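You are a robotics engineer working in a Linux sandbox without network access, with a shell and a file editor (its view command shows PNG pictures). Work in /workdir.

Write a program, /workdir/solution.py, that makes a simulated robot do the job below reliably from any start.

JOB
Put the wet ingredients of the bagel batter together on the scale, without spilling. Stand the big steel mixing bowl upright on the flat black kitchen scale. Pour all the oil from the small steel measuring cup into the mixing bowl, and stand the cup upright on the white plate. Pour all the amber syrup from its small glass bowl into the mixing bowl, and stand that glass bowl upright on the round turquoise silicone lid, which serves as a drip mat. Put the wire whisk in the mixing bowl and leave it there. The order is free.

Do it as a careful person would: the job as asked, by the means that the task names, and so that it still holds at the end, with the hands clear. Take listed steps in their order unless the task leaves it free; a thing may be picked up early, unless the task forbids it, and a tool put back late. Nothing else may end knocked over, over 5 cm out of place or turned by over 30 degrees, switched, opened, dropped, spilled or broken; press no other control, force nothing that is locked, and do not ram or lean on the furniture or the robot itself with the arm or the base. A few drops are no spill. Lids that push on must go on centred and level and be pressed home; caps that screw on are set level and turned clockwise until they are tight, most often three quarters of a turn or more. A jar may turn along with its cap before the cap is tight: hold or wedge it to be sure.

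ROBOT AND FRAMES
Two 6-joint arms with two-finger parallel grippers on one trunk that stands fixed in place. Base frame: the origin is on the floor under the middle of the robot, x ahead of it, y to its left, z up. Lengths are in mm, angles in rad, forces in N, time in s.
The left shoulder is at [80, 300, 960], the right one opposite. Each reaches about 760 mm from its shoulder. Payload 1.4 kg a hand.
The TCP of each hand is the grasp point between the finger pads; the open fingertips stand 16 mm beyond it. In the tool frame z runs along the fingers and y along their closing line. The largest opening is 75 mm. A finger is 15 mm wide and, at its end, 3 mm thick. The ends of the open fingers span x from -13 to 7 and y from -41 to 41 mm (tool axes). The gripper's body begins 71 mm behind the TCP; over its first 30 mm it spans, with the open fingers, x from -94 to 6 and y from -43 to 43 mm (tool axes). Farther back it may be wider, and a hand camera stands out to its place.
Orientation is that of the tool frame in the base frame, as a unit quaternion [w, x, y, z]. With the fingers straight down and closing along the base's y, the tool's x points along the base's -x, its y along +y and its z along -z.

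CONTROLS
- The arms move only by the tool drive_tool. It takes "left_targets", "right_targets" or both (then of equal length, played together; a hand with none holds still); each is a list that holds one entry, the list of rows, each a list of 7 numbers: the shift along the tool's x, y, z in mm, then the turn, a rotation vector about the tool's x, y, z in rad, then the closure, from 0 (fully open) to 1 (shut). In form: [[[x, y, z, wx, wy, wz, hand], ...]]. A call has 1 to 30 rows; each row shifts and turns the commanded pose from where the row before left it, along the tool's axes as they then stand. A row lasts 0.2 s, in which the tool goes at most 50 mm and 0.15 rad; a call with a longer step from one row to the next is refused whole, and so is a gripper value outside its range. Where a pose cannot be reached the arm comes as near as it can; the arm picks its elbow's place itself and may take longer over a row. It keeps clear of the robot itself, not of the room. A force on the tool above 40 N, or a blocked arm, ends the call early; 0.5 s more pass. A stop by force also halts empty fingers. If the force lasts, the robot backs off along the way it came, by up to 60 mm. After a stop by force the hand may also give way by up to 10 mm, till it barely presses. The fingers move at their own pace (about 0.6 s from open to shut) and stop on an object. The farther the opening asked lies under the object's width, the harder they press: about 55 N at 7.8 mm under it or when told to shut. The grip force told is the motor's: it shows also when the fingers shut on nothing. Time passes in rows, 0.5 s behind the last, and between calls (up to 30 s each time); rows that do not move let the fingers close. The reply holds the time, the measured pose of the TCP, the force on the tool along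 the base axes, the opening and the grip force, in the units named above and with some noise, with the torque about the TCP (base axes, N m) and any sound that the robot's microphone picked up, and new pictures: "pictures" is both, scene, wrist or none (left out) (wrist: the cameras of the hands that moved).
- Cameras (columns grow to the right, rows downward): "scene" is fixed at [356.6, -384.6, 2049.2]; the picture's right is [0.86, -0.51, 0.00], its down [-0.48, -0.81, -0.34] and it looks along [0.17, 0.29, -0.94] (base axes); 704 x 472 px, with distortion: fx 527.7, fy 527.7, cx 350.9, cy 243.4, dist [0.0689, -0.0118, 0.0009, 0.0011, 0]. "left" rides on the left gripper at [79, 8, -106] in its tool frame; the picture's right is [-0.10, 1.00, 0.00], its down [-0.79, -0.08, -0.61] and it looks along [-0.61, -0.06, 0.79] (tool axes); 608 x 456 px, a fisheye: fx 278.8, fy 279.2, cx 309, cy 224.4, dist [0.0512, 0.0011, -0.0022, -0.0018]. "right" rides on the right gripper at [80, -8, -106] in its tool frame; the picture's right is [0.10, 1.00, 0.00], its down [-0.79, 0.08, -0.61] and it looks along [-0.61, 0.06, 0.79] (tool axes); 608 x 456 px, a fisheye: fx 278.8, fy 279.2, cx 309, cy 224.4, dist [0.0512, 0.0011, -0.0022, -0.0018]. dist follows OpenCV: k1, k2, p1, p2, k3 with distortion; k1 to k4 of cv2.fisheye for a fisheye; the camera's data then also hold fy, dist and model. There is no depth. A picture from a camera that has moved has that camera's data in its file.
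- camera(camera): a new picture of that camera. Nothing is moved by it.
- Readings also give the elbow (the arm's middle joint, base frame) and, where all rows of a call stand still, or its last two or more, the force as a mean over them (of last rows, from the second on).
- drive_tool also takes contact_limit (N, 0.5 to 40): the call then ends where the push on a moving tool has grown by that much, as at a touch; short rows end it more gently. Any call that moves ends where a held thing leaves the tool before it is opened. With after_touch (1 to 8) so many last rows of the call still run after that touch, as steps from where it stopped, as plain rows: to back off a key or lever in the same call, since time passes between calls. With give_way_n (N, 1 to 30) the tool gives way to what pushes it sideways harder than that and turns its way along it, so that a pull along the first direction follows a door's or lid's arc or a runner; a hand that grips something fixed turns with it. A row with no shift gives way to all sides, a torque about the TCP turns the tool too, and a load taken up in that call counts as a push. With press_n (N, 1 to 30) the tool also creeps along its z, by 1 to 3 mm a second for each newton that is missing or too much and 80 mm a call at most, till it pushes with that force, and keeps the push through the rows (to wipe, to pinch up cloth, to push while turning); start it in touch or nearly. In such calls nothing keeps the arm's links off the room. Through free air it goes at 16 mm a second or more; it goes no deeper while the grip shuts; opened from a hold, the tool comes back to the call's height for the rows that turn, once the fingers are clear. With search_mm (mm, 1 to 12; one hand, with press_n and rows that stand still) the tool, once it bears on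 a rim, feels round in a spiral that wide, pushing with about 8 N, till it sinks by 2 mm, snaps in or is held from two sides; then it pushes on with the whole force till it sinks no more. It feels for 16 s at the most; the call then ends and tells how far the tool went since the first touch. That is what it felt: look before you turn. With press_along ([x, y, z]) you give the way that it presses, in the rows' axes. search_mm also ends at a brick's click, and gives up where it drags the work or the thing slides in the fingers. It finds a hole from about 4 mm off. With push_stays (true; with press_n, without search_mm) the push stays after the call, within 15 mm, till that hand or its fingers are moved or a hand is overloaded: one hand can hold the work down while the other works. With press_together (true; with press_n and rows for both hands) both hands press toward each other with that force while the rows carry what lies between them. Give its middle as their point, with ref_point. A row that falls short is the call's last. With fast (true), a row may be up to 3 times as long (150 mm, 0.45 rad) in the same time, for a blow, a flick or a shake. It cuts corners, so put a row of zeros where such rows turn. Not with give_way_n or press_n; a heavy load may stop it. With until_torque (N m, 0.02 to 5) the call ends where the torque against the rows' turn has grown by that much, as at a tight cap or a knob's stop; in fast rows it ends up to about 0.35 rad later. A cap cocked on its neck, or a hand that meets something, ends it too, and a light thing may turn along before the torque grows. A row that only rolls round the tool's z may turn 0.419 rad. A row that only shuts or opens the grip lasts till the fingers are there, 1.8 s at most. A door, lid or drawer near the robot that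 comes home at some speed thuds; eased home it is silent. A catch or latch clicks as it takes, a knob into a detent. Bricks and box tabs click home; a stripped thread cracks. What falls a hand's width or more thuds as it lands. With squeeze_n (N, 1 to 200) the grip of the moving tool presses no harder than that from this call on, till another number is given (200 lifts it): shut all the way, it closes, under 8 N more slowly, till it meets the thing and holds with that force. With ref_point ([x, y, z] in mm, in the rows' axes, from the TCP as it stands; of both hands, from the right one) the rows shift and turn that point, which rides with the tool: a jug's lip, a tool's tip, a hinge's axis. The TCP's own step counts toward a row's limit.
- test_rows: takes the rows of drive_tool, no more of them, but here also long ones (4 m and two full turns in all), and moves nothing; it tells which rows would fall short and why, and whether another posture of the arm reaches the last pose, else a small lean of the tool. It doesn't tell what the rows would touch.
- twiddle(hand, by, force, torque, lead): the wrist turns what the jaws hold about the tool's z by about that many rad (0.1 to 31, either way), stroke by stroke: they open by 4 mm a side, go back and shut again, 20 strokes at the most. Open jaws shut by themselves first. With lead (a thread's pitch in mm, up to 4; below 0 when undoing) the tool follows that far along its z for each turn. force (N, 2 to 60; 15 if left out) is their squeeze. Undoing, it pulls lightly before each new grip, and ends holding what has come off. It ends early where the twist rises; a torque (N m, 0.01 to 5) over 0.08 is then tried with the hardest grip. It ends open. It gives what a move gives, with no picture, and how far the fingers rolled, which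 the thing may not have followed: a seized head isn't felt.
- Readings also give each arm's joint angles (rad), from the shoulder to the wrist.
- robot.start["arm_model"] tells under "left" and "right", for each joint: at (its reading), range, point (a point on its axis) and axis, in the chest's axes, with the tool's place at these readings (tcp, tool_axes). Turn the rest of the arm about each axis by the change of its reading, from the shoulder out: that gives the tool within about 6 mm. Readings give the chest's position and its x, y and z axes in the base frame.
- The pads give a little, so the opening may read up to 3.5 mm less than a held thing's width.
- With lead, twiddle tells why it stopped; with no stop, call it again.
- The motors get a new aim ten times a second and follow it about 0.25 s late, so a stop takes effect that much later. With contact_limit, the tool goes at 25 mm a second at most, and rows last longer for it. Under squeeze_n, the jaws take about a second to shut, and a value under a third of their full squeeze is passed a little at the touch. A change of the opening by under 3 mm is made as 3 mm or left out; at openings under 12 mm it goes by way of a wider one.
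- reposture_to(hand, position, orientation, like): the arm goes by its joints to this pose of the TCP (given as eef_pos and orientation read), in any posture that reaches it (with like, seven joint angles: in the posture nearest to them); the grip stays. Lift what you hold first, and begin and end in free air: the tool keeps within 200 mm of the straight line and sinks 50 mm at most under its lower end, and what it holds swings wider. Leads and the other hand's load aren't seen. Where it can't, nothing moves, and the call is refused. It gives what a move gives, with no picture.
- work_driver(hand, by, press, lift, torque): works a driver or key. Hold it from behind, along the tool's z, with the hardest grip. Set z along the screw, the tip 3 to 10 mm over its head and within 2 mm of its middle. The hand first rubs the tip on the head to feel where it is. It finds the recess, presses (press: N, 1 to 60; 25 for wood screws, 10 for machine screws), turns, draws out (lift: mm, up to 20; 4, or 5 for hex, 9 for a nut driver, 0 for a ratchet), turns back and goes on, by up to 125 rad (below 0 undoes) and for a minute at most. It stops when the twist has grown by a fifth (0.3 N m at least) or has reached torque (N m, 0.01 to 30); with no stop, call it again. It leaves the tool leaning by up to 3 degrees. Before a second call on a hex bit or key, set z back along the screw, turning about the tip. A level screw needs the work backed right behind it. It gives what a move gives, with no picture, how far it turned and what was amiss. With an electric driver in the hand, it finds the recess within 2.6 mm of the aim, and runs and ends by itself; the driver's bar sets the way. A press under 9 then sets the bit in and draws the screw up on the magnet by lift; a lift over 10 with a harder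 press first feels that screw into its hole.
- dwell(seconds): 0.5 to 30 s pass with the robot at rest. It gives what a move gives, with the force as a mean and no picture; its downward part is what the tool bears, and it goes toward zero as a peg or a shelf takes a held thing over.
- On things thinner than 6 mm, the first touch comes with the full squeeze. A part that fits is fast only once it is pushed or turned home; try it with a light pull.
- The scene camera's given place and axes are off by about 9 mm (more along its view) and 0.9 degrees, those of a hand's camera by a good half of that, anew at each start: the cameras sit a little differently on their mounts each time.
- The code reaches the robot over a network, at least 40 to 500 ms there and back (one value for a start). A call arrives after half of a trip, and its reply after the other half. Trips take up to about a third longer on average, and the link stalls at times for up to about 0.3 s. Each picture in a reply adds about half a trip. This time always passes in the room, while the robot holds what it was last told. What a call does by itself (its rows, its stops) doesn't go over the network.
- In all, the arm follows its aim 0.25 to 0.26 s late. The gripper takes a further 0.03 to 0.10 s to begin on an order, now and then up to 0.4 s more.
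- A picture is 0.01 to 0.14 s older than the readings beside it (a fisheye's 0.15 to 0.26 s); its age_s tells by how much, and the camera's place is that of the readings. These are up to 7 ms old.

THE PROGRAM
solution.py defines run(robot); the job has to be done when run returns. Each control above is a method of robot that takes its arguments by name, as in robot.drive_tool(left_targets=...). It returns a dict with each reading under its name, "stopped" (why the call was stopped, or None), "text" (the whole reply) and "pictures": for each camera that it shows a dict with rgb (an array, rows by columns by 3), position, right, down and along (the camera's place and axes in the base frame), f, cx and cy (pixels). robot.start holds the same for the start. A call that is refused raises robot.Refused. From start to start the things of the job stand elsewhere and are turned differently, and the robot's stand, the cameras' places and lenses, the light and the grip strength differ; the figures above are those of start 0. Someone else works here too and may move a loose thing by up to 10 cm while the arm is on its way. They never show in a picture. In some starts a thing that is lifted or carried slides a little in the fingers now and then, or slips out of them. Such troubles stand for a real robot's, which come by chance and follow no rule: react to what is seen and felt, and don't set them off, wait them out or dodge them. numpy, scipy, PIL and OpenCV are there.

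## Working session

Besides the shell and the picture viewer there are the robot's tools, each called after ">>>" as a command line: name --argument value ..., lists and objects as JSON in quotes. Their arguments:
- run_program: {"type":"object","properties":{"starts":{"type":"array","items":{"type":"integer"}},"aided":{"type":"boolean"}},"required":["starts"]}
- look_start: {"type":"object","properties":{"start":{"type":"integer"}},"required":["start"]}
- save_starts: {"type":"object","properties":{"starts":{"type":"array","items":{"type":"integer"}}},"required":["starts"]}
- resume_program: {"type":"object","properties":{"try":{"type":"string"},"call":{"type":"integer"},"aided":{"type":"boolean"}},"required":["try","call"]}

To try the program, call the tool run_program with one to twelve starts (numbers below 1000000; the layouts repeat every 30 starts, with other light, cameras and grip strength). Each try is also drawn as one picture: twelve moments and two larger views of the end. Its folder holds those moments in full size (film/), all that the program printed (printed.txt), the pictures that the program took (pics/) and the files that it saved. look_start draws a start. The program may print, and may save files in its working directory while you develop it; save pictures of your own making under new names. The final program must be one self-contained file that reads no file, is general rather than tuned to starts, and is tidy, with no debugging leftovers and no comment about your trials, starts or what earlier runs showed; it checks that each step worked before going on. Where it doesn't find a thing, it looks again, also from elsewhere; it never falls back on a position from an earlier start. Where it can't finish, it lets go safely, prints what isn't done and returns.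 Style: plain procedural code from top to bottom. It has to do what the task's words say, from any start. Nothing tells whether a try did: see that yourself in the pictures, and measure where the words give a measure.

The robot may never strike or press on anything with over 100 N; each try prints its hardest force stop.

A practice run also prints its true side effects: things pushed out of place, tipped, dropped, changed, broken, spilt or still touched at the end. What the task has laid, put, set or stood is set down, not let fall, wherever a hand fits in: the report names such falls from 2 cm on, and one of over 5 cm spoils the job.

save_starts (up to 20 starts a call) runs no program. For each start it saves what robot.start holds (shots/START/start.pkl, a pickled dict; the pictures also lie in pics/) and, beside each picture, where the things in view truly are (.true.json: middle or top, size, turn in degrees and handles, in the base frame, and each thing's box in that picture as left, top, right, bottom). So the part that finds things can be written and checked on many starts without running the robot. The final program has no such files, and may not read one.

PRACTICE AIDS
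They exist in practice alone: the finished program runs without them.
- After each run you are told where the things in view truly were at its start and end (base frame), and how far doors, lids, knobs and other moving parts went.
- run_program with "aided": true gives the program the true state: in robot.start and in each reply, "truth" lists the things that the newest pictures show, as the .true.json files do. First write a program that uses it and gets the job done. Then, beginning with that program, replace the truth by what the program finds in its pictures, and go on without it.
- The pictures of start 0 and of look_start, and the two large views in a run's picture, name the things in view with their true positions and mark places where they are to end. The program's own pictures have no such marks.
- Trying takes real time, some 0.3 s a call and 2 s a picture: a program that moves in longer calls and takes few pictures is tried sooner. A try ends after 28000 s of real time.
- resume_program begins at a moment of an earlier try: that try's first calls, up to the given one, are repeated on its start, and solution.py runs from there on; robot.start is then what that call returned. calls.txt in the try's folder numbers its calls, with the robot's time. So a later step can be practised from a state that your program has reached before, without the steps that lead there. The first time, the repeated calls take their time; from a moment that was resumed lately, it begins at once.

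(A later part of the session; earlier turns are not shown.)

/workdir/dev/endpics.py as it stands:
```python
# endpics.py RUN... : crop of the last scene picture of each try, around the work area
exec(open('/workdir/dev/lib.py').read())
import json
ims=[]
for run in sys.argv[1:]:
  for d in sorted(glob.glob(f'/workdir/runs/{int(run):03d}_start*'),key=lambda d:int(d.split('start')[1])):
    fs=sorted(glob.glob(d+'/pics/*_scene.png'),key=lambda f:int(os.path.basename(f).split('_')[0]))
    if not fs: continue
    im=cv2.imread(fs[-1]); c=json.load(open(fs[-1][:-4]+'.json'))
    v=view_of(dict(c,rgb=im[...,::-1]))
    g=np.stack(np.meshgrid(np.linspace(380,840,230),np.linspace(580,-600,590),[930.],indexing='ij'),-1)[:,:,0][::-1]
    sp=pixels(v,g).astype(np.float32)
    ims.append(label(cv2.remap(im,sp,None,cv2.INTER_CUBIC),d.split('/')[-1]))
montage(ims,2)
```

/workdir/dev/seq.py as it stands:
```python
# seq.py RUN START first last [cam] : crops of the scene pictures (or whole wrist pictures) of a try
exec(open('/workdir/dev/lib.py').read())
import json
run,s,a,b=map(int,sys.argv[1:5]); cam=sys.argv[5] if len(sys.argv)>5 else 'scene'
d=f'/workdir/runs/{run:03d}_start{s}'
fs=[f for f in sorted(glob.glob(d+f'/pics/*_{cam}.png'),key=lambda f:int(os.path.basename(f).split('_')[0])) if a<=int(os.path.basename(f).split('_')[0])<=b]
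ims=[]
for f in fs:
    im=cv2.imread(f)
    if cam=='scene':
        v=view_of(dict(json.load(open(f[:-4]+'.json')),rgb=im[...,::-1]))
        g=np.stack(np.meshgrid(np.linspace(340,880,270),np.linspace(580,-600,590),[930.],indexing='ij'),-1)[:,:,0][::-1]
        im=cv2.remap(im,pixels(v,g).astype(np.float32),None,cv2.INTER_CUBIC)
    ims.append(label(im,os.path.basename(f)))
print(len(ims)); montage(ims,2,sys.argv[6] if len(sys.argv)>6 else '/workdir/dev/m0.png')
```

View /workdir/dev/m405.png

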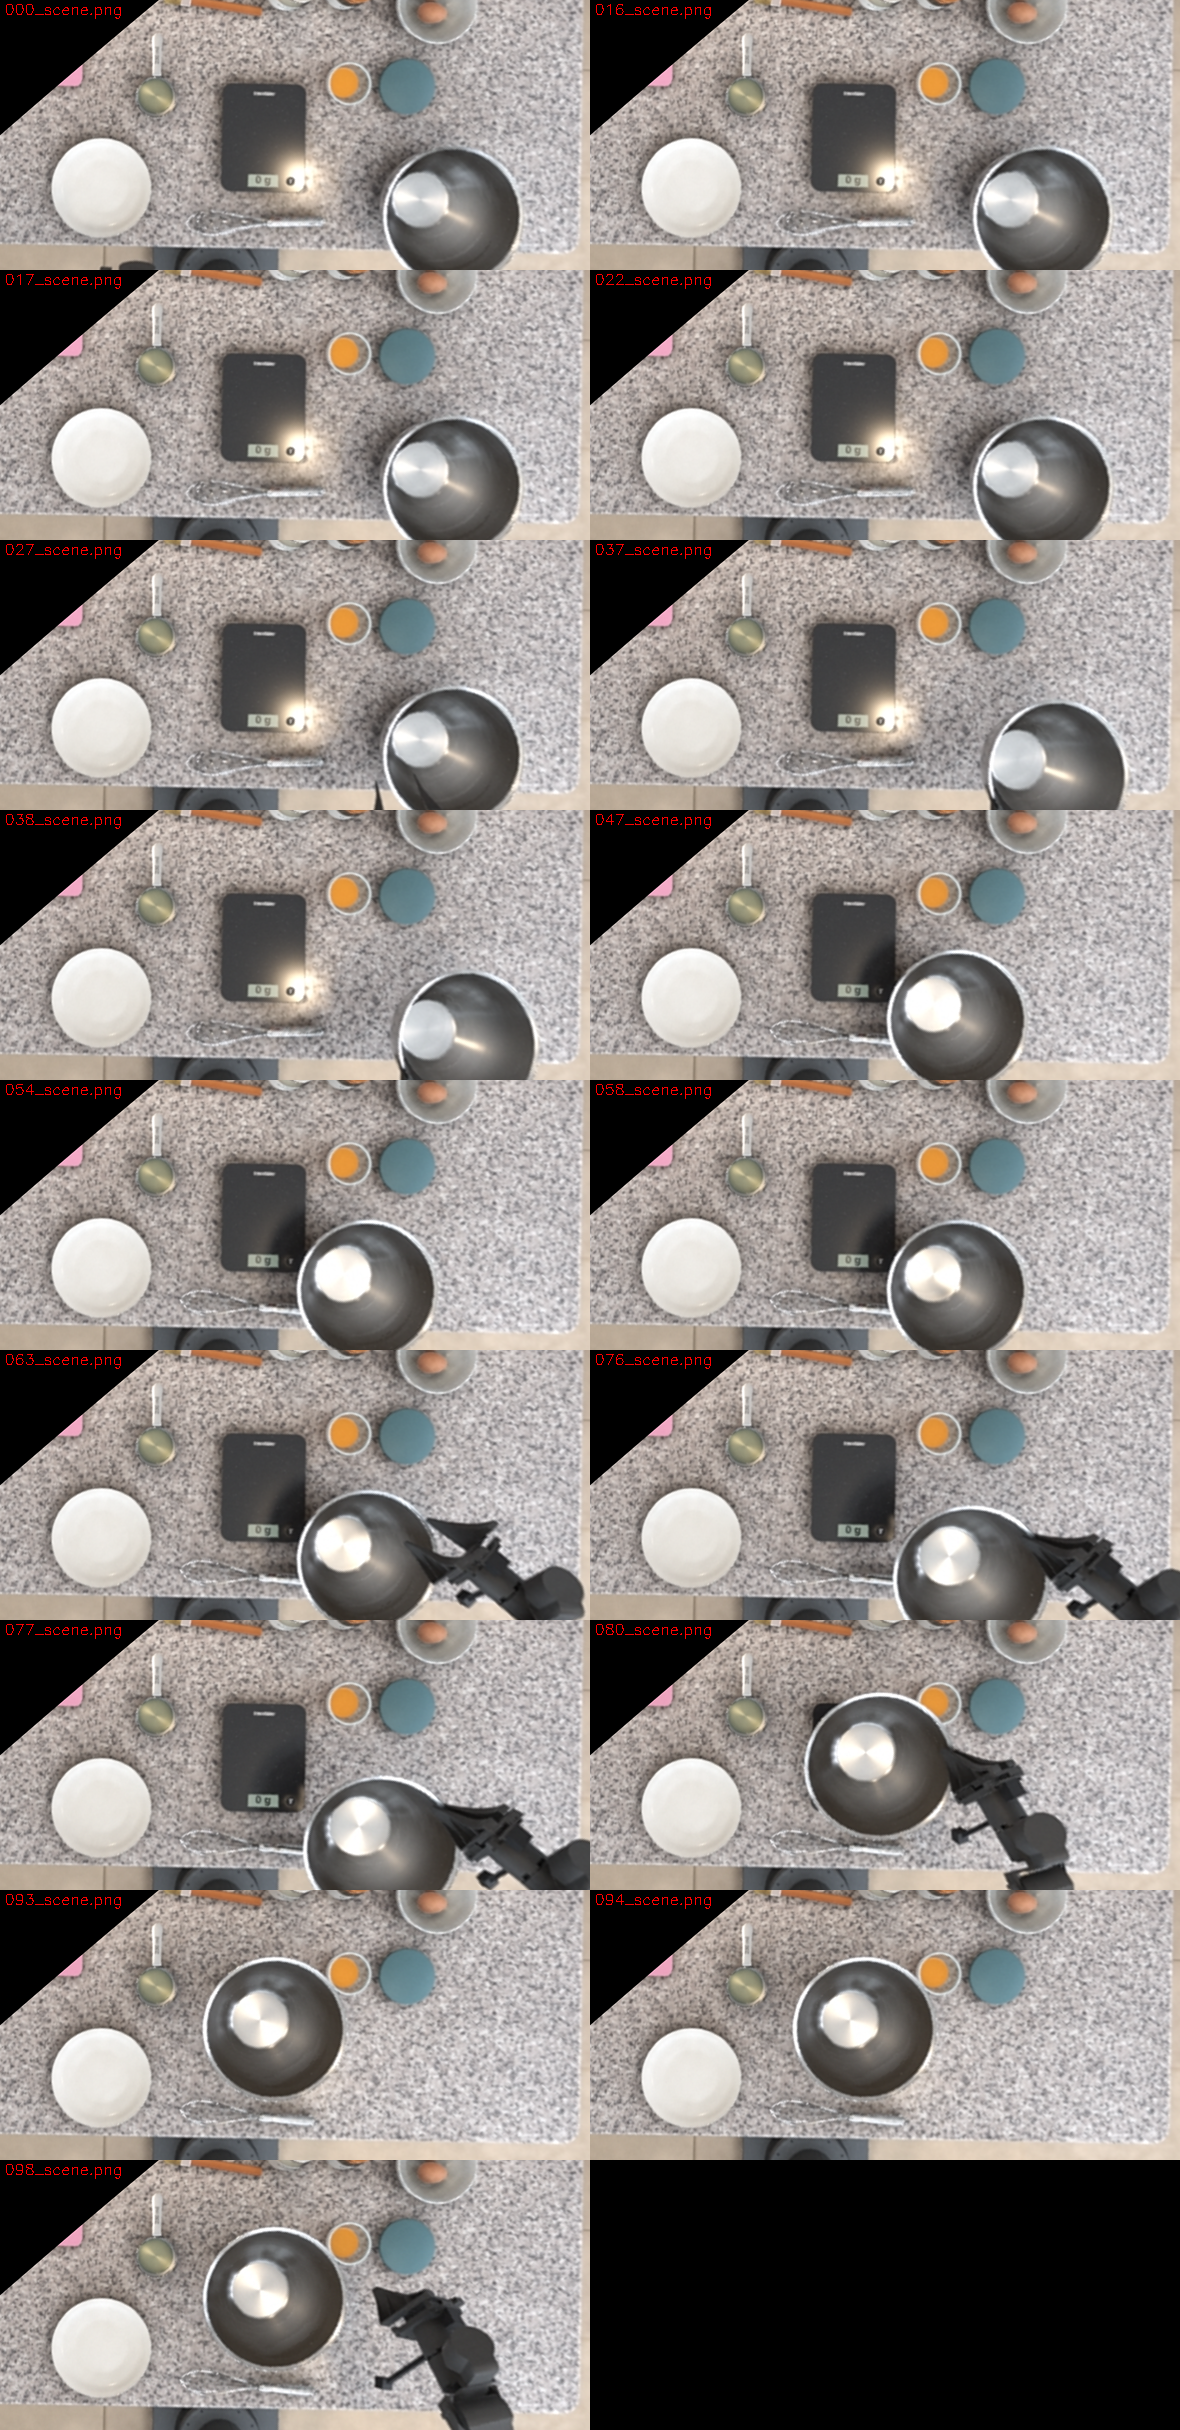

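View /workdir/dev/m413.png

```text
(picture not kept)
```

```bash
cd /workdir && python3 dev/seq.py 84 416 100 156 scene dev/m416a.png; python3 dev/seq.py 84 416 215 300 scene dev/m416b.png
```

```text
9
5
```

View /workdir/dev/m416a.png

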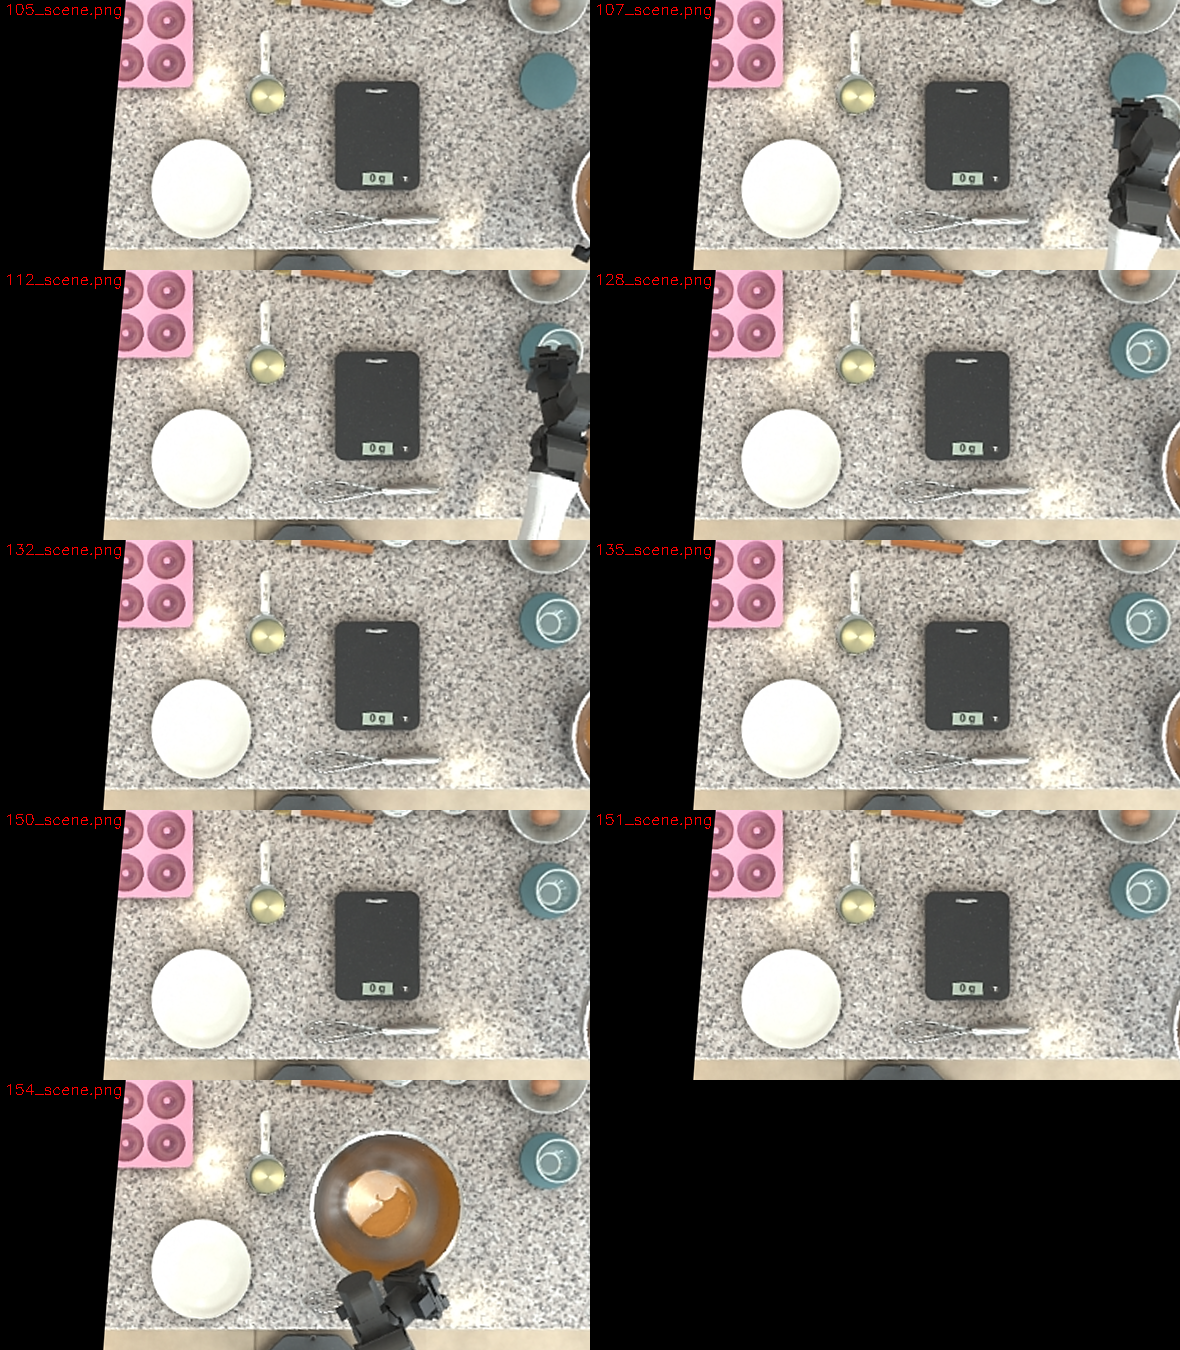

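View /workdir/dev/m416b.png

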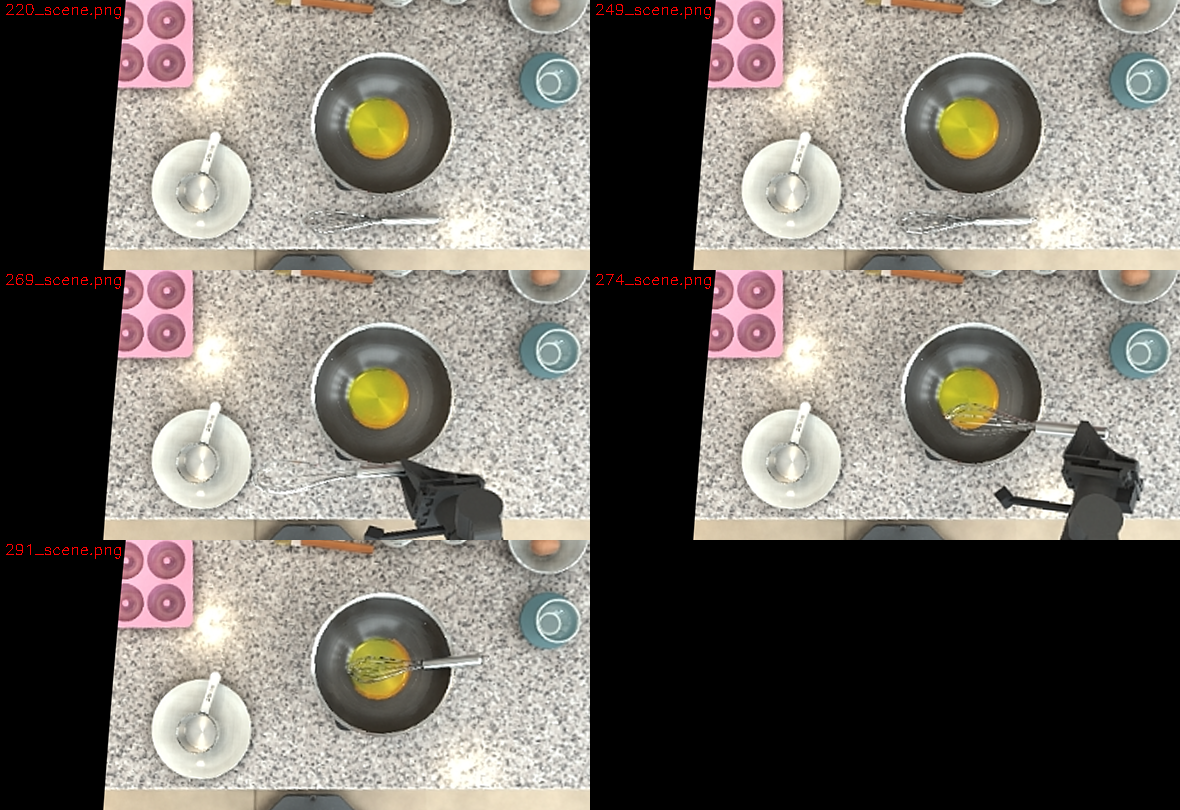

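>>> run_program --starts '[420,422,424,425,426,428,429,431,432,437,438,439]'

```text
start 420: the program ran to its end; ended at 542 s after 201 calls; force stops 0; side effects: none; picture: runs/085_start420/film.png
truly, at the start (base frame, mm): steel mixing bowl middle [493.0, -361.0, 972.0], turned -171.0 degrees; kitchen scale pan top [628.0, -60.0, 928.0], turned -90.0 degrees; measuring cup middle [732.0, 160.0, 936.0], turned 0.0 degrees; side plate middle [476.0, 341.0, 920.0], turned 171.0 degrees; glass syrup bowl middle [777.0, -215.0, 935.0], turned 97.0 degrees; silicone cup lid middle [720.0, -350.0, 920.0], turned -90.0 degrees; whisk middle [420.0, 20.0, 937.0], turned -95.0 degrees; baking unit top drawer middle [609.0, 250.0, 723.0], slid to 0.0 (shut 0.0, open 380.0)
truly, at the end (base frame, mm): steel mixing bowl middle [633.0, -56.0, 990.0], turned -176.0 degrees; kitchen scale pan top [628.0, -60.0, 928.0], turned -90.0 degrees; measuring cup middle [502.0, 376.0, 942.0], turned 61.0 degrees; side plate middle [476.0, 341.0, 920.0], turned 171.0 degrees; glass syrup bowl middle [715.0, -357.0, 955.0], turned 100.0 degrees; silicone cup lid middle [720.0, -350.0, 920.0], turned -90.0 degrees; whisk middle [582.0, -79.0, 1024.0], turned 30.0 degrees
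truly, parts that move: baking unit top drawer slides from 0 (shut) to 380 (open) mm: 0 at the start, 0 to 0 on the way, 0 at the end; kitchen scale tare button slides from 0 (shut) to 2 (open) mm: -0 at the start, -0 to -0 on the way, -0 at the end
All four steps are done.

start 422: the program ran to its end; ended at 551 s after 189 calls; force stops 0; side effects: none; picture: runs/085_start422/film.png
truly, at the start (base frame, mm): steel mixing bowl middle [510.0, -420.0, 972.0], turned -90.0 degrees; kitchen scale pan top [628.0, -160.0, 928.0], turned -90.0 degrees; measuring cup middle [732.0, 60.0, 936.0], turned 0.0 degrees; side plate middle [485.0, 237.0, 920.0], turned 40.0 degrees; glass syrup bowl middle [775.0, -283.0, 935.0], turned -1.0 degrees; silicone cup lid middle [720.0, -468.0, 920.0], turned -180.0 degrees; whisk middle [440.0, -150.0, 937.0], turned 90.0 degrees; baking unit top drawer middle [609.0, 150.0, 723.0], slid to 0.0 (shut 0.0, open 380.0); bowl cupboard drawer middle [609.0, -475.0, 734.0], slid to 0.0 (shut 0.0, open 380.0)
truly, at the end (base frame, mm): steel mixing bowl middle [630.0, -158.0, 990.0], turned -62.0 degrees; kitchen scale pan top [628.0, -160.0, 928.0], turned -90.0 degrees; measuring cup middle [517.0, 256.0, 942.0], turned 38.0 degrees; side plate middle [485.0, 237.0, 920.0], turned 40.0 degrees; glass syrup bowl middle [717.0, -469.0, 955.0], turned -12.0 degrees; silicone cup lid middle [720.0, -468.0, 920.0], turned -180.0 degrees; whisk middle [624.0, -213.0, 1024.0], turned 86.0 degrees
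truly, parts that move: baking unit top drawer slides from 0 (shut) to 380 (open) mm: 0 at the start, 0 to 0 on the way, 0 at the end; bowl cupboard drawer slides from 0 (shut) to 380 (open) mm: 0 at the start, 0 to 0 on the way, 0 at the end; kitchen scale tare button slides from 0 (shut) to 2 (open) mm: -0 at the start, -0 to -0 on the way, -0 at the end
All four steps are done.

start 424: the program ran to its end; ended at 608 s after 199 calls; force stops 0; side effects: none; picture: runs/085_start424/film.png
truly, at the start (base frame, mm): steel mixing bowl middle [510.0, -220.0, 972.0], turned -90.0 degrees; kitchen scale pan top [628.0, 40.0, 928.0], turned -90.0 degrees; measuring cup middle [732.0, 260.0, 936.0], turned 0.0 degrees; side plate middle [480.0, 415.0, 920.0], turned -82.0 degrees; glass syrup bowl middle [788.0, -106.0, 935.0], turned 5.0 degrees; silicone cup lid middle [715.0, -274.0, 920.0], turned -8.0 degrees; whisk middle [440.0, 50.0, 937.0], turned 90.0 degrees; baking unit top drawer middle [609.0, 350.0, 723.0], slid to 0.0 (shut 0.0, open 380.0); bowl cupboard drawer middle [609.0, -275.0, 734.0], slid to 0.0 (shut 0.0, open 380.0); kitchen scale tare button middle [524.0, -15.0, 929.0], slid to -0.0 (shut 0.0, open 2.0); kitchen scale middle [610.0, 40.0, 919.0], turned -90.0 degrees
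truly, at the end (base frame, mm): steel mixing bowl middle [631.0, 44.0, 990.0], turned -139.0 degrees; kitchen scale pan top [628.0, 40.0, 928.0], turned -90.0 degrees; measuring cup middle [527.0, 410.0, 942.0], turned -9.0 degrees; side plate middle [480.0, 415.0, 920.0], turned -82.0 degrees; glass syrup bowl middle [706.0, -274.0, 955.0], turned 0.0 degrees; silicone cup lid middle [716.0, -274.0, 920.0], turned -8.0 degrees; whisk middle [581.0, 63.0, 1024.0], turned -20.0 degrees
truly, parts that move: baking unit top drawer slides from 0 (shut) to 380 (open) mm: 0 at the start, 0 to 0 on the way, 0 at the end; bowl cupboard drawer slides from 0 (shut) to 380 (open) mm: 0 at the start, 0 to 0 on the way, 0 at the end; kitchen scale tare button slides from 0 (shut) to 2 (open) mm: -0 at the start, -0 to -0 on the way, -0 at the end
All four steps are done.

start 425: the program ran to its end; ended at 676 s after 259 calls; force stops 0; side effects: none; picture: runs/085_start425/film.png
truly, at the start (base frame, mm): steel mixing bowl middle [486.0, -289.0, 972.0], turned 10.0 degrees; kitchen scale pan top [628.0, 40.0, 928.0], turned -90.0 degrees; measuring cup middle [732.0, 260.0, 936.0], turned 0.0 degrees; side plate middle [485.0, 362.0, 920.0], turned 150.0 degrees; glass syrup bowl middle [802.0, -104.0, 935.0], turned -173.0 degrees; silicone cup lid middle [722.0, -278.0, 920.0], turned 98.0 degrees; whisk middle [425.0, 27.0, 937.0], turned -79.0 degrees; kitchen scale tare button middle [524.0, -15.0, 929.0], slid to -0.0 (shut 0.0, open 2.0); kitchen scale middle [610.0, 40.0, 919.0], turned -90.0 degrees; baking unit top drawer middle [609.0, 350.0, 723.0], slid to 0.0 (shut 0.0, open 380.0)
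truly, at the end (base frame, mm): steel mixing bowl middle [632.0, 43.0, 990.0], turned 120.0 degrees; kitchen scale pan top [628.0, 40.0, 928.0], turned -90.0 degrees; measuring cup middle [532.0, 354.0, 942.0], turned -14.0 degrees; side plate middle [485.0, 362.0, 920.0], turned 150.0 degrees; glass syrup bowl middle [717.0, -279.0, 955.0], turned -172.0 degrees; silicone cup lid middle [723.0, -278.0, 920.0], turned 99.0 degrees; whisk middle [648.0, 101.0, 1027.0], turned -82.0 degrees
truly, parts that move: kitchen scale tare button slides from 0 (shut) to 2 (open) mm: -0 at the start, -0 to -0 on the way, -0 at the end; baking unit top drawer slides from 0 (shut) to 380 (open) mm: 0 at the start, 0 to 0 on the way, 0 at the end; bowl cupboard drawer slides from 0 (shut) to 380 (open) mm: 0 at the start, 0 to 0 on the way, 0 at the end
Setback: the left arm: stopped in row 9 (left hand): the held thing left the tool; the commanded pose is now the measured one
All four steps are done.

start 426: the program ran to its end; ended at 740 s after 219 calls; force stops 0; side effects: none; picture: runs/085_start426/film.png
truly, at the start (base frame, mm): steel mixing bowl middle [510.0, -170.0, 972.0], turned -90.0 degrees; kitchen scale pan top [628.0, 90.0, 928.0], turned -90.0 degrees; measuring cup middle [732.0, 310.0, 936.0], turned 0.0 degrees; side plate middle [500.0, 426.0, 920.0], turned -32.0 degrees; glass syrup bowl middle [712.0, -66.0, 935.0], turned 107.0 degrees; silicone cup lid middle [709.0, -277.0, 920.0], turned 90.0 degrees; whisk middle [440.0, 100.0, 937.0], turned 90.0 degrees; kitchen scale tare button middle [524.0, 35.0, 929.0], slid to -0.0 (shut 0.0, open 2.0); baking unit top drawer middle [609.0, 400.0, 723.0], slid to 0.0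 (shut 0.0, open 380.0); kitchen scale middle [610.0, 90.0, 919.0], turned -90.0 degrees; bowl cupboard drawer middle [609.0, -225.0, 734.0], slid to 0.0 (shut 0.0, open 380.0)
truly, at the end (base frame, mm): steel mixing bowl middle [631.0, 95.0, 990.0], turned -61.0 degrees; kitchen scale pan top [628.0, 90.0, 928.0], turned -90.0 degrees; measuring cup middle [526.0, 452.0, 942.0], turned 54.0 degrees; side plate middle [500.0, 426.0, 920.0], turned -32.0 degrees; glass syrup bowl middle [705.0, -280.0, 955.0], turned 101.0 degrees; silicone cup lid middle [710.0, -277.0, 920.0], turned 90.0 degrees; whisk middle [601.0, 50.0, 1024.0], turned 56.0 degrees
truly, parts that move: kitchen scale tare button slides from 0 (shut) to 2 (open) mm: -0 at the start, -0 to -0 on the way, -0 at the end; baking unit top drawer slides from 0 (shut) to 380 (open) mm: 0 at the start, 0 to 0 on the way, 0 at the end; bowl cupboard drawer slides from 0 (shut) to 380 (open) mm: 0 at the start, 0 to 0 on the way, 0 at the end
Setback: the right arm: stopped in row 10 (right hand): the held thing left the tool; the commanded pose is now the measured one
All four steps are done.

start 428: the program ran to its end; ended at 613 s after 213 calls; force stops 0; side effects: none; picture: runs/085_start428/film.png
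truly, at the start (base frame, mm): steel mixing bowl middle [505.0, -272.0, 972.0], turned -85.0 degrees; kitchen scale pan top [628.0, 40.0, 928.0], turned -90.0 degrees; measuring cup middle [732.0, 260.0, 936.0], turned 0.0 degrees; side plate middle [486.0, 334.0, 920.0], turned 165.0 degrees; glass syrup bowl middle [736.0, -113.0, 935.0], turned 71.0 degrees; silicone cup lid middle [720.0, -250.0, 920.0], turned -90.0 degrees; whisk middle [440.0, 50.0, 937.0], turned 90.0 degrees; kitchen scale tare button middle [524.0, -15.0, 929.0], slid to -0.0 (shut 0.0, open 2.0); kitchen scale middle [610.0, 40.0, 919.0], turned -90.0 degrees; baking unit top drawer middle [609.0, 350.0, 723.0], slid to 0.0 (shut 0.0, open 380.0)
truly, at the end (base frame, mm): steel mixing bowl middle [631.0, 41.0, 990.0], turned -81.0 degrees; kitchen scale pan top [628.0, 40.0, 928.0], turned -90.0 degrees; measuring cup middle [525.0, 326.0, 942.0], turned -8.0 degrees; side plate middle [486.0, 334.0, 920.0], turned 165.0 degrees; glass syrup bowl middle [720.0, -257.0, 955.0], turned 66.0 degrees; silicone cup lid middle [722.0, -250.0, 920.0], turned -90.0 degrees; whisk middle [629.0, -14.0, 1024.0], turned 85.0 degrees
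truly, parts that move: kitchen scale tare button slides from 0 (shut) to 2 (open) mm: -0 at the start, -0 to -0 on the way, -0 at the end; baking unit top drawer slides from 0 (shut) to 380 (open) mm: 0 at the start, 0 to 0 on the way, 0 at the end; bowl cupboard drawer slides from 0 (shut) to 380 (open) mm: 0 at the start, 0 to 0 on the way, 0 at the end
Setback: the left arm: stopped in row 8 (left hand): the held thing left the tool; the commanded pose is now the measured one
All four steps are done.

start 429: the program ran to its end; ended at 573 s after 203 calls; force stops 0; side effects: none; picture: runs/085_start429/film.png
truly, at the start (base frame, mm): steel mixing bowl middle [510.0, -220.0, 972.0], turned -90.0 degrees; kitchen scale pan top [628.0, 40.0, 928.0], turned -90.0 degrees; measuring cup middle [732.0, 260.0, 936.0], turned 0.0 degrees; side plate middle [497.0, 361.0, 920.0], turned -176.0 degrees; glass syrup bowl middle [799.0, -87.0, 935.0], turned 68.0 degrees; silicone cup lid middle [723.0, -293.0, 920.0], turned -178.0 degrees; whisk middle [440.0, 50.0, 937.0], turned 90.0 degrees; baking unit top drawer middle [609.0, 350.0, 723.0], slid to 0.0 (shut 0.0, open 380.0); bowl cupboard drawer middle [609.0, -275.0, 734.0], slid to 0.0 (shut 0.0, open 380.0); kitchen scale tare button middle [524.0, -15.0, 929.0], slid to -0.0 (shut 0.0, open 2.0); kitchen scale middle [610.0, 40.0, 919.0], turned -90.0 degrees
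truly, at the end (base frame, mm): steel mixing bowl middle [637.0, 46.0, 990.0], turned -87.0 degrees; kitchen scale pan top [628.0, 40.0, 928.0], turned -90.0 degrees; measuring cup middle [532.0, 355.0, 942.0], turned -7.0 degrees; side plate middle [497.0, 361.0, 920.0], turned -176.0 degrees; glass syrup bowl middle [721.0, -296.0, 955.0], turned 68.0 degrees; silicone cup lid middle [724.0, -293.0, 920.0], turned -178.0 degrees; whisk middle [584.0, 61.0, 1026.0], turned -31.0 degrees
truly, parts that move: baking unit top drawer slides from 0 (shut) to 380 (open) mm: 0 at the start, 0 to 0 on the way, 0 at the end; bowl cupboard drawer slides from 0 (shut) to 380 (open) mm: 0 at the start, 0 to 0 on the way, 0 at the end; kitchen scale tare button slides from 0 (shut) to 2 (open) mm: -0 at the start, -0 to -0 on the way, -0 at the end
All four steps are done.

start 431: the program ran to its end; ended at 479 s after 189 calls; force stops 0; side effects: none; picture: runs/085_start431/film.png
truly, at the start (base frame, mm): steel mixing bowl middle [510.0, -320.0, 972.0], turned -90.0 degrees; kitchen scale pan top [628.0, -60.0, 928.0], turned -90.0 degrees; measuring cup middle [732.0, 160.0, 936.0], turned 0.0 degrees; side plate middle [507.0, 274.0, 920.0], turned 69.0 degrees; glass syrup bowl middle [796.0, -171.0, 935.0], turned 33.0 degrees; silicone cup lid middle [712.0, -359.0, 920.0], turned 92.0 degrees; whisk middle [440.0, -50.0, 937.0], turned 90.0 degrees; baking unit top drawer middle [609.0, 250.0, 723.0], slid to 0.0 (shut 0.0, open 380.0)
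truly, at the end (base frame, mm): steel mixing bowl middle [638.0, -53.0, 990.0], turned -67.0 degrees; kitchen scale pan top [628.0, -60.0, 928.0], turned -90.0 degrees; measuring cup middle [547.0, 266.0, 942.0], turned -11.0 degrees; side plate middle [507.0, 274.0, 920.0], turned 69.0 degrees; glass syrup bowl middle [708.0, -365.0, 955.0], turned 32.0 degrees; silicone cup lid middle [712.0, -359.0, 920.0], turned 92.0 degrees; whisk middle [633.0, -109.0, 1024.0], turned 90.0 degrees
truly, parts that move: baking unit top drawer slides from 0 (shut) to 380 (open) mm: 0 at the start, 0 to 0 on the way, 0 at the end; kitchen scale tare button slides from 0 (shut) to 2 (open) mm: -0 at the start, -0 to -0 on the way, -0 at the end; bowl cupboard drawer slides from 0 (shut) to 380 (open) mm: 0 at the start, 0 to 0 on the way, 0 at the end
All four steps are done.

start 432: the program ran to its end; ended at 572 s after 186 calls; force stops 0; side effects: none; picture: runs/085_start432/film.png
truly, at the start (base frame, mm): steel mixing bowl middle [510.0, -320.0, 972.0], turned -90.0 degrees; kitchen scale pan top [628.0, -60.0, 928.0], turned -90.0 degrees; measuring cup middle [732.0, 160.0, 936.0], turned 0.0 degrees; side plate middle [518.0, 266.0, 920.0], turned -172.0 degrees; glass syrup bowl middle [714.0, -223.0, 935.0], turned 123.0 degrees; silicone cup lid middle [720.0, -350.0, 920.0], turned -90.0 degrees; whisk middle [440.0, -50.0, 937.0], turned 90.0 degrees; baking unit top drawer middle [609.0, 250.0, 723.0], slid to 0.0 (shut 0.0, open 380.0)
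truly, at the end (base frame, mm): steel mixing bowl middle [631.0, -56.0, 990.0], turned -86.0 degrees; kitchen scale pan top [628.0, -60.0, 928.0], turned -90.0 degrees; measuring cup middle [554.0, 269.0, 942.0], turned 27.0 degrees; side plate middle [518.0, 266.0, 920.0], turned -172.0 degrees; glass syrup bowl middle [717.0, -354.0, 955.0], turned 93.0 degrees; silicone cup lid middle [720.0, -350.0, 920.0], turned -90.0 degrees; whisk middle [639.0, -117.0, 1025.0], turned 75.0 degrees
truly, parts that move: baking unit top drawer slides from 0 (shut) to 380 (open) mm: 0 at the start, 0 to 0 on the way, 0 at the end; kitchen scale tare button slides from 0 (shut) to 2 (open) mm: -0 at the start, -0 to -0 on the way, -0 at the end; bowl cupboard drawer slides from 0 (shut) to 380 (open) mm: 0 at the start, 0 to 0 on the way, 0 at the end
All four steps are done.

start 437: the program ran to its end; ended at 611 s after 205 calls; force stops 0; side effects: none; picture: runs/085_start437/film.png
truly, at the start (base frame, mm): steel mixing bowl middle [479.0, -290.0, 972.0], turned -93.0 degrees; kitchen scale pan top [628.0, 40.0, 928.0], turned -90.0 degrees; measuring cup middle [732.0, 260.0, 936.0], turned 0.0 degrees; side plate middle [476.0, 347.0, 920.0], turned 7.0 degrees; glass syrup bowl middle [751.0, -107.0, 935.0], turned 8.0 degrees; silicone cup lid middle [710.0, -268.0, 920.0], turned -52.0 degrees; whisk middle [416.0, 31.0, 937.0], turned -88.0 degrees; kitchen scale tare button middle [524.0, -15.0, 929.0], slid to -0.0 (shut 0.0, open 2.0); kitchen scale middle [610.0, 40.0, 919.0], turned -90.0 degrees; baking unit top drawer middle [609.0, 350.0, 723.0], slid to 0.0 (shut 0.0, open 380.0)
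truly, at the end (base frame, mm): steel mixing bowl middle [633.0, 43.0, 990.0], turned -150.0 degrees; kitchen scale pan top [628.0, 40.0, 928.0], turned -90.0 degrees; measuring cup middle [506.0, 321.0, 942.0], turned -50.0 degrees; side plate middle [476.0, 347.0, 920.0], turned 7.0 degrees; glass syrup bowl middle [703.0, -269.0, 955.0], turned 23.0 degrees; silicone cup lid middle [711.0, -268.0, 920.0], turned -52.0 degrees; whisk middle [590.0, 14.0, 1026.0], turned 42.0 degrees
truly, parts that move: kitchen scale tare button slides from 0 (shut) to 2 (open) mm: -0 at the start, -0 to -0 on the way, -0 at the end; baking unit top drawer slides from 0 (shut) to 380 (open) mm: 0 at the start, 0 to 0 on the way, 0 at the end; bowl cupboard drawer slides from 0 (shut) to 380 (open) mm: 0 at the start, 0 to 0 on the way, 0 at the end
All four steps are done.

start 438: the program ran to its end; ended at 591 s after 198 calls; force stops 0; side effects: none; picture: runs/085_start438/film.png
truly, at the start (base frame, mm): steel mixing bowl middle [510.0, -270.0, 972.0], turned -90.0 degrees; kitchen scale pan top [628.0, -10.0, 928.0], turned -90.0 degrees; measuring cup middle [732.0, 210.0, 936.0], turned 0.0 degrees; side plate middle [483.0, 293.0, 920.0], turned -30.0 degrees; glass syrup bowl middle [732.0, -169.0, 935.0], turned -84.0 degrees; silicone cup lid middle [720.0, -300.0, 920.0], turned -90.0 degrees; whisk middle [440.0, 0.0, 937.0], turned 90.0 degrees; baking unit top drawer middle [609.0, 300.0, 723.0], slid to 0.0 (shut 0.0, open 380.0); kitchen scale tare button middle [524.0, -65.0, 929.0], slid to -0.0 (shut 0.0, open 2.0); kitchen scale middle [610.0, -10.0, 919.0], turned -90.0 degrees
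truly, at the end (base frame, mm): steel mixing bowl middle [635.0, -5.0, 990.0], turned -86.0 degrees; kitchen scale pan top [628.0, -10.0, 928.0], turned -90.0 degrees; measuring cup middle [524.0, 283.0, 942.0], turned -9.0 degrees; side plate middle [483.0, 293.0, 920.0], turned -30.0 degrees; glass syrup bowl middle [720.0, -304.0, 955.0], turned -86.0 degrees; silicone cup lid middle [721.0, -300.0, 920.0], turned -90.0 degrees; whisk middle [625.0, -60.0, 1024.0], turned 89.0 degrees
truly, parts that move: baking unit top drawer slides from 0 (shut) to 380 (open) mm: 0 at the start, 0 to 0 on the way, 0 at the end; kitchen scale tare button slides from 0 (shut) to 2 (open) mm: -0 at the start, -0 to -0 on the way, -0 at the end
Setback: the whisk does not show where it was
All four steps are done.

start 439: the program ran to its end; ended at 595 s after 193 calls; force stops 0; side effects: none; picture: runs/085_start439/film.png
truly, at the start (base frame, mm): steel mixing bowl middle [501.0, -420.0, 972.0], turned 101.0 degrees; kitchen scale pan top [628.0, -60.0, 928.0], turned -90.0 degrees; measuring cup middle [732.0, 160.0, 936.0], turned 0.0 degrees; side plate middle [473.0, 290.0, 920.0], turned -107.0 degrees; glass syrup bowl middle [705.0, -206.0, 935.0], turned 1.0 degrees; silicone cup lid middle [720.0, -350.0, 920.0], turned -90.0 degrees; whisk middle [440.0, -50.0, 937.0], turned 90.0 degrees; baking unit top drawer middle [609.0, 250.0, 723.0], slid to 0.0 (shut 0.0, open 380.0); bowl cupboard drawer middle [609.0, -375.0, 734.0], slid to 0.0 (shut 0.0, open 380.0)
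truly, at the end (base frame, mm): steel mixing bowl middle [633.0, -61.0, 990.0], turned 116.0 degrees; kitchen scale pan top [628.0, -60.0, 928.0], turned -90.0 degrees; measuring cup middle [478.0, 259.0, 942.0], turned -86.0 degrees; side plate middle [473.0, 290.0, 920.0], turned -107.0 degrees; glass syrup bowl middle [720.0, -353.0, 955.0], turned -39.0 degrees; silicone cup lid middle [721.0, -350.0, 920.0], turned -90.0 degrees; whisk middle [633.0, -116.0, 1023.0], turned 89.0 degrees
truly, parts that move: baking unit top drawer slides from 0 (shut) to 380 (open) mm: 0 at the start, 0 to 0 on the way, 0 at the end; bowl cupboard drawer slides from 0 (shut) to 380 (open) mm: 0 at the start, 0 to 0 on the way, 0 at the end; kitchen scale tare button slides from 0 (shut) to 2 (open) mm: -0 at the start, -0 to -0 on the way, -0 at the end
All four steps are done.
```

```bash
cd /workdir && cmp solution.py old/final_v23.py && echo same && cmp solution.py runs/085_start420/solution.py && echo same_as_run && python3 dev/endpics.py 85; for n in 425 426 428; do echo == $n; ls runs/085_start$n/pics | grep png | tr '\n' ' '; echo; done
```

```text
same
same_as_run
== 425
000_left.png 000_right.png 000_scene.png 004_left.png 010_right.png 013_scene.png 014_scene.png 019_scene.png 020_right.png 024_scene.png 036_scene.png 037_scene.png 041_scene.png 055_scene.png 059_scene.png 060_right.png 065_scene.png 066_right.png 082_right.png 084_scene.png 088_scene.png 097_scene.png 099_scene.png 100_right.png 101_right.png 104_scene.png 105_right.png 106_right.png 121_scene.png 125_scene.png 126_right.png 129_scene.png 137_scene.png 138_scene.png 144_scene.png 160_scene.png 164_scene.png 165_left.png 168_scene.png 169_left.png 178_left.png 179_scene.png 182_scene.png 190_scene.png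 192_scene.png 193_left.png 194_left.png 197_scene.png 198_left.png 199_left.png 211_scene.png 214_left.png 218_left.png 226_left.png 238_scene.png 241_left.png 244_left.png 255_left.png 265_scene.png 266_left.png 271_scene.png 287_scene.png 
== 426
000_left.png 000_right.png 000_scene.png 004_left.png 007_left.png 014_right.png 017_scene.png 018_scene.png 023_scene.png 024_right.png 028_scene.png 038_scene.png 039_scene.png 048_scene.png 049_scene.png 053_scene.png 054_right.png 058_scene.png 067_scene.png 068_scene.png 071_scene.png 083_scene.png 084_scene.png 088_scene.png 089_right.png 093_scene.png 094_right.png 109_right.png 110_scene.png 113_scene.png 121_scene.png 123_scene.png 124_right.png 125_right.png 128_scene.png 129_right.png 130_right.png 143_scene.png 147_scene.png 148_left.png 151_scene.png 152_left.png 169_left.png 170_scene.png 173_scene.png 181_scene.png 183_scene.png 184_left.png 185_left.png 189_scene.png 190_left.png 191_left.png 203_scene.png 206_left.png 210_left.png 216_left.png 223_scene.png 224_left.png 228_scene.png 243_scene.png 
== 428
000_left.png 000_right.png 000_scene.png 004_left.png 010_right.png 013_scene.png 014_scene.png 019_scene.png 020_right.png 024_scene.png 039_scene.png 040_scene.png 044_scene.png 058_scene.png 059_scene.png 063_scene.png 064_right.png 069_scene.png 070_right.png 081_right.png 082_scene.png 085_scene.png 094_scene.png 096_scene.png 097_right.png 098_right.png 102_scene.png 103_right.png 104_right.png 116_scene.png 120_scene.png 121_left.png 124_scene.png 125_left.png 141_scene.png 145_scene.png 146_left.png 149_scene.png 150_left.png 157_left.png 158_scene.png 161_scene.png 169_scene.png 171_scene.png 172_left.png 173_left.png 176_scene.png 177_left.png 178_left.png 190_scene.png 193_right.png 197_right.png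 204_right.png 214_scene.png 215_right.png 220_scene.png 238_scene.png 
```

View /workdir/dev/m0.png

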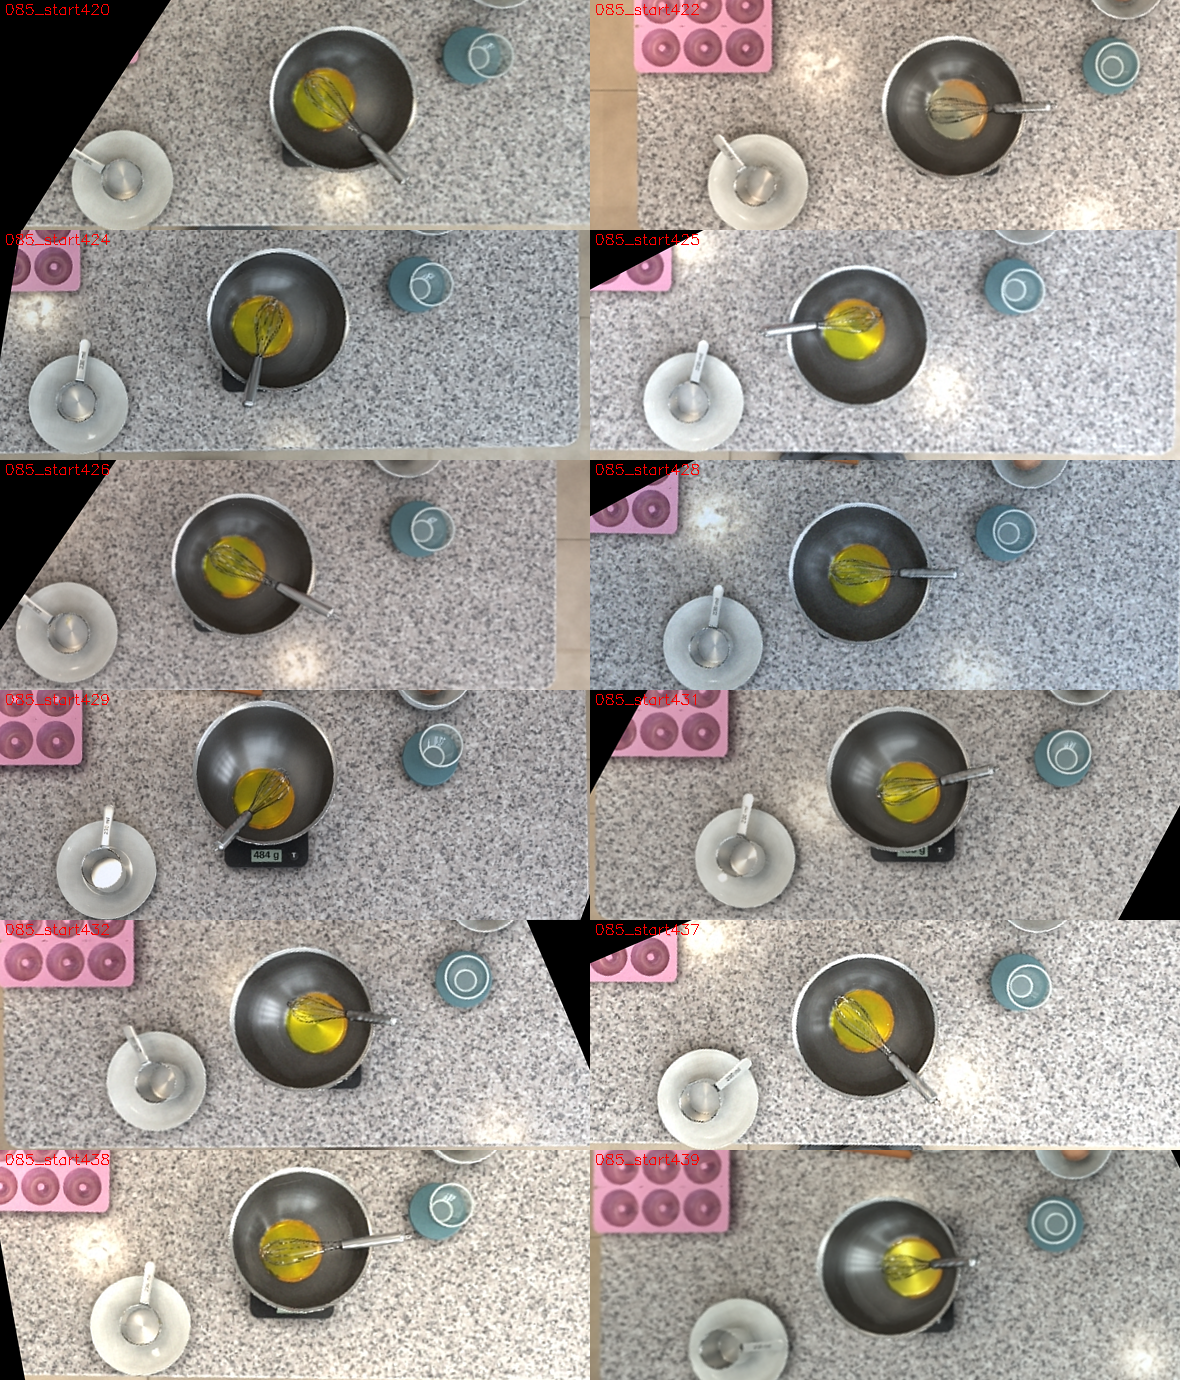

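```bash
cd /workdir && python3 dev/seq.py 85 425 205 290 scene dev/m425.png; python3 dev/seq.py 85 426 25 72 scene dev/m426.png; python3 dev/seq.py 85 428 115 162 scene dev/m428.png; ls runs/085_start422/film; ls runs/085_start422/pics | grep png | tr '\n' ' '
```

```text
5
10
8
00_0s.png
01_62s.png
02_96s.png
03_104s.png
04_161s.png
05_215s.png
06_283s.png
07_368s.png
08_432s.png
09_482s.png
10_523s.png
11_551s.png
000_left.png 000_right.png 000_scene.png 004_left.png 010_right.png 013_scene.png 014_scene.png 019_scene.png 020_right.png 024_scene.png 040_scene.png 041_scene.png 045_scene.png 063_scene.png 064_scene.png 068_scene.png 069_right.png 073_scene.png 074_right.png 084_right.png 085_scene.png 088_scene.png 097_scene.png 099_scene.png 100_right.png 101_right.png 108_scene.png 109_right.png 110_right.png 124_scene.png 128_scene.png 129_left.png 132_scene.png 133_left.png 141_left.png 143_scene.png 145_scene.png 153_scene.png 155_scene.png 156_left.png 157_left.png 160_scene.png 161_left.png 162_left.png 174_scene.png 177_right.png 181_right.png 187_right.png 195_scene.png 196_right.png 200_scene.png 215_scene.png 
```

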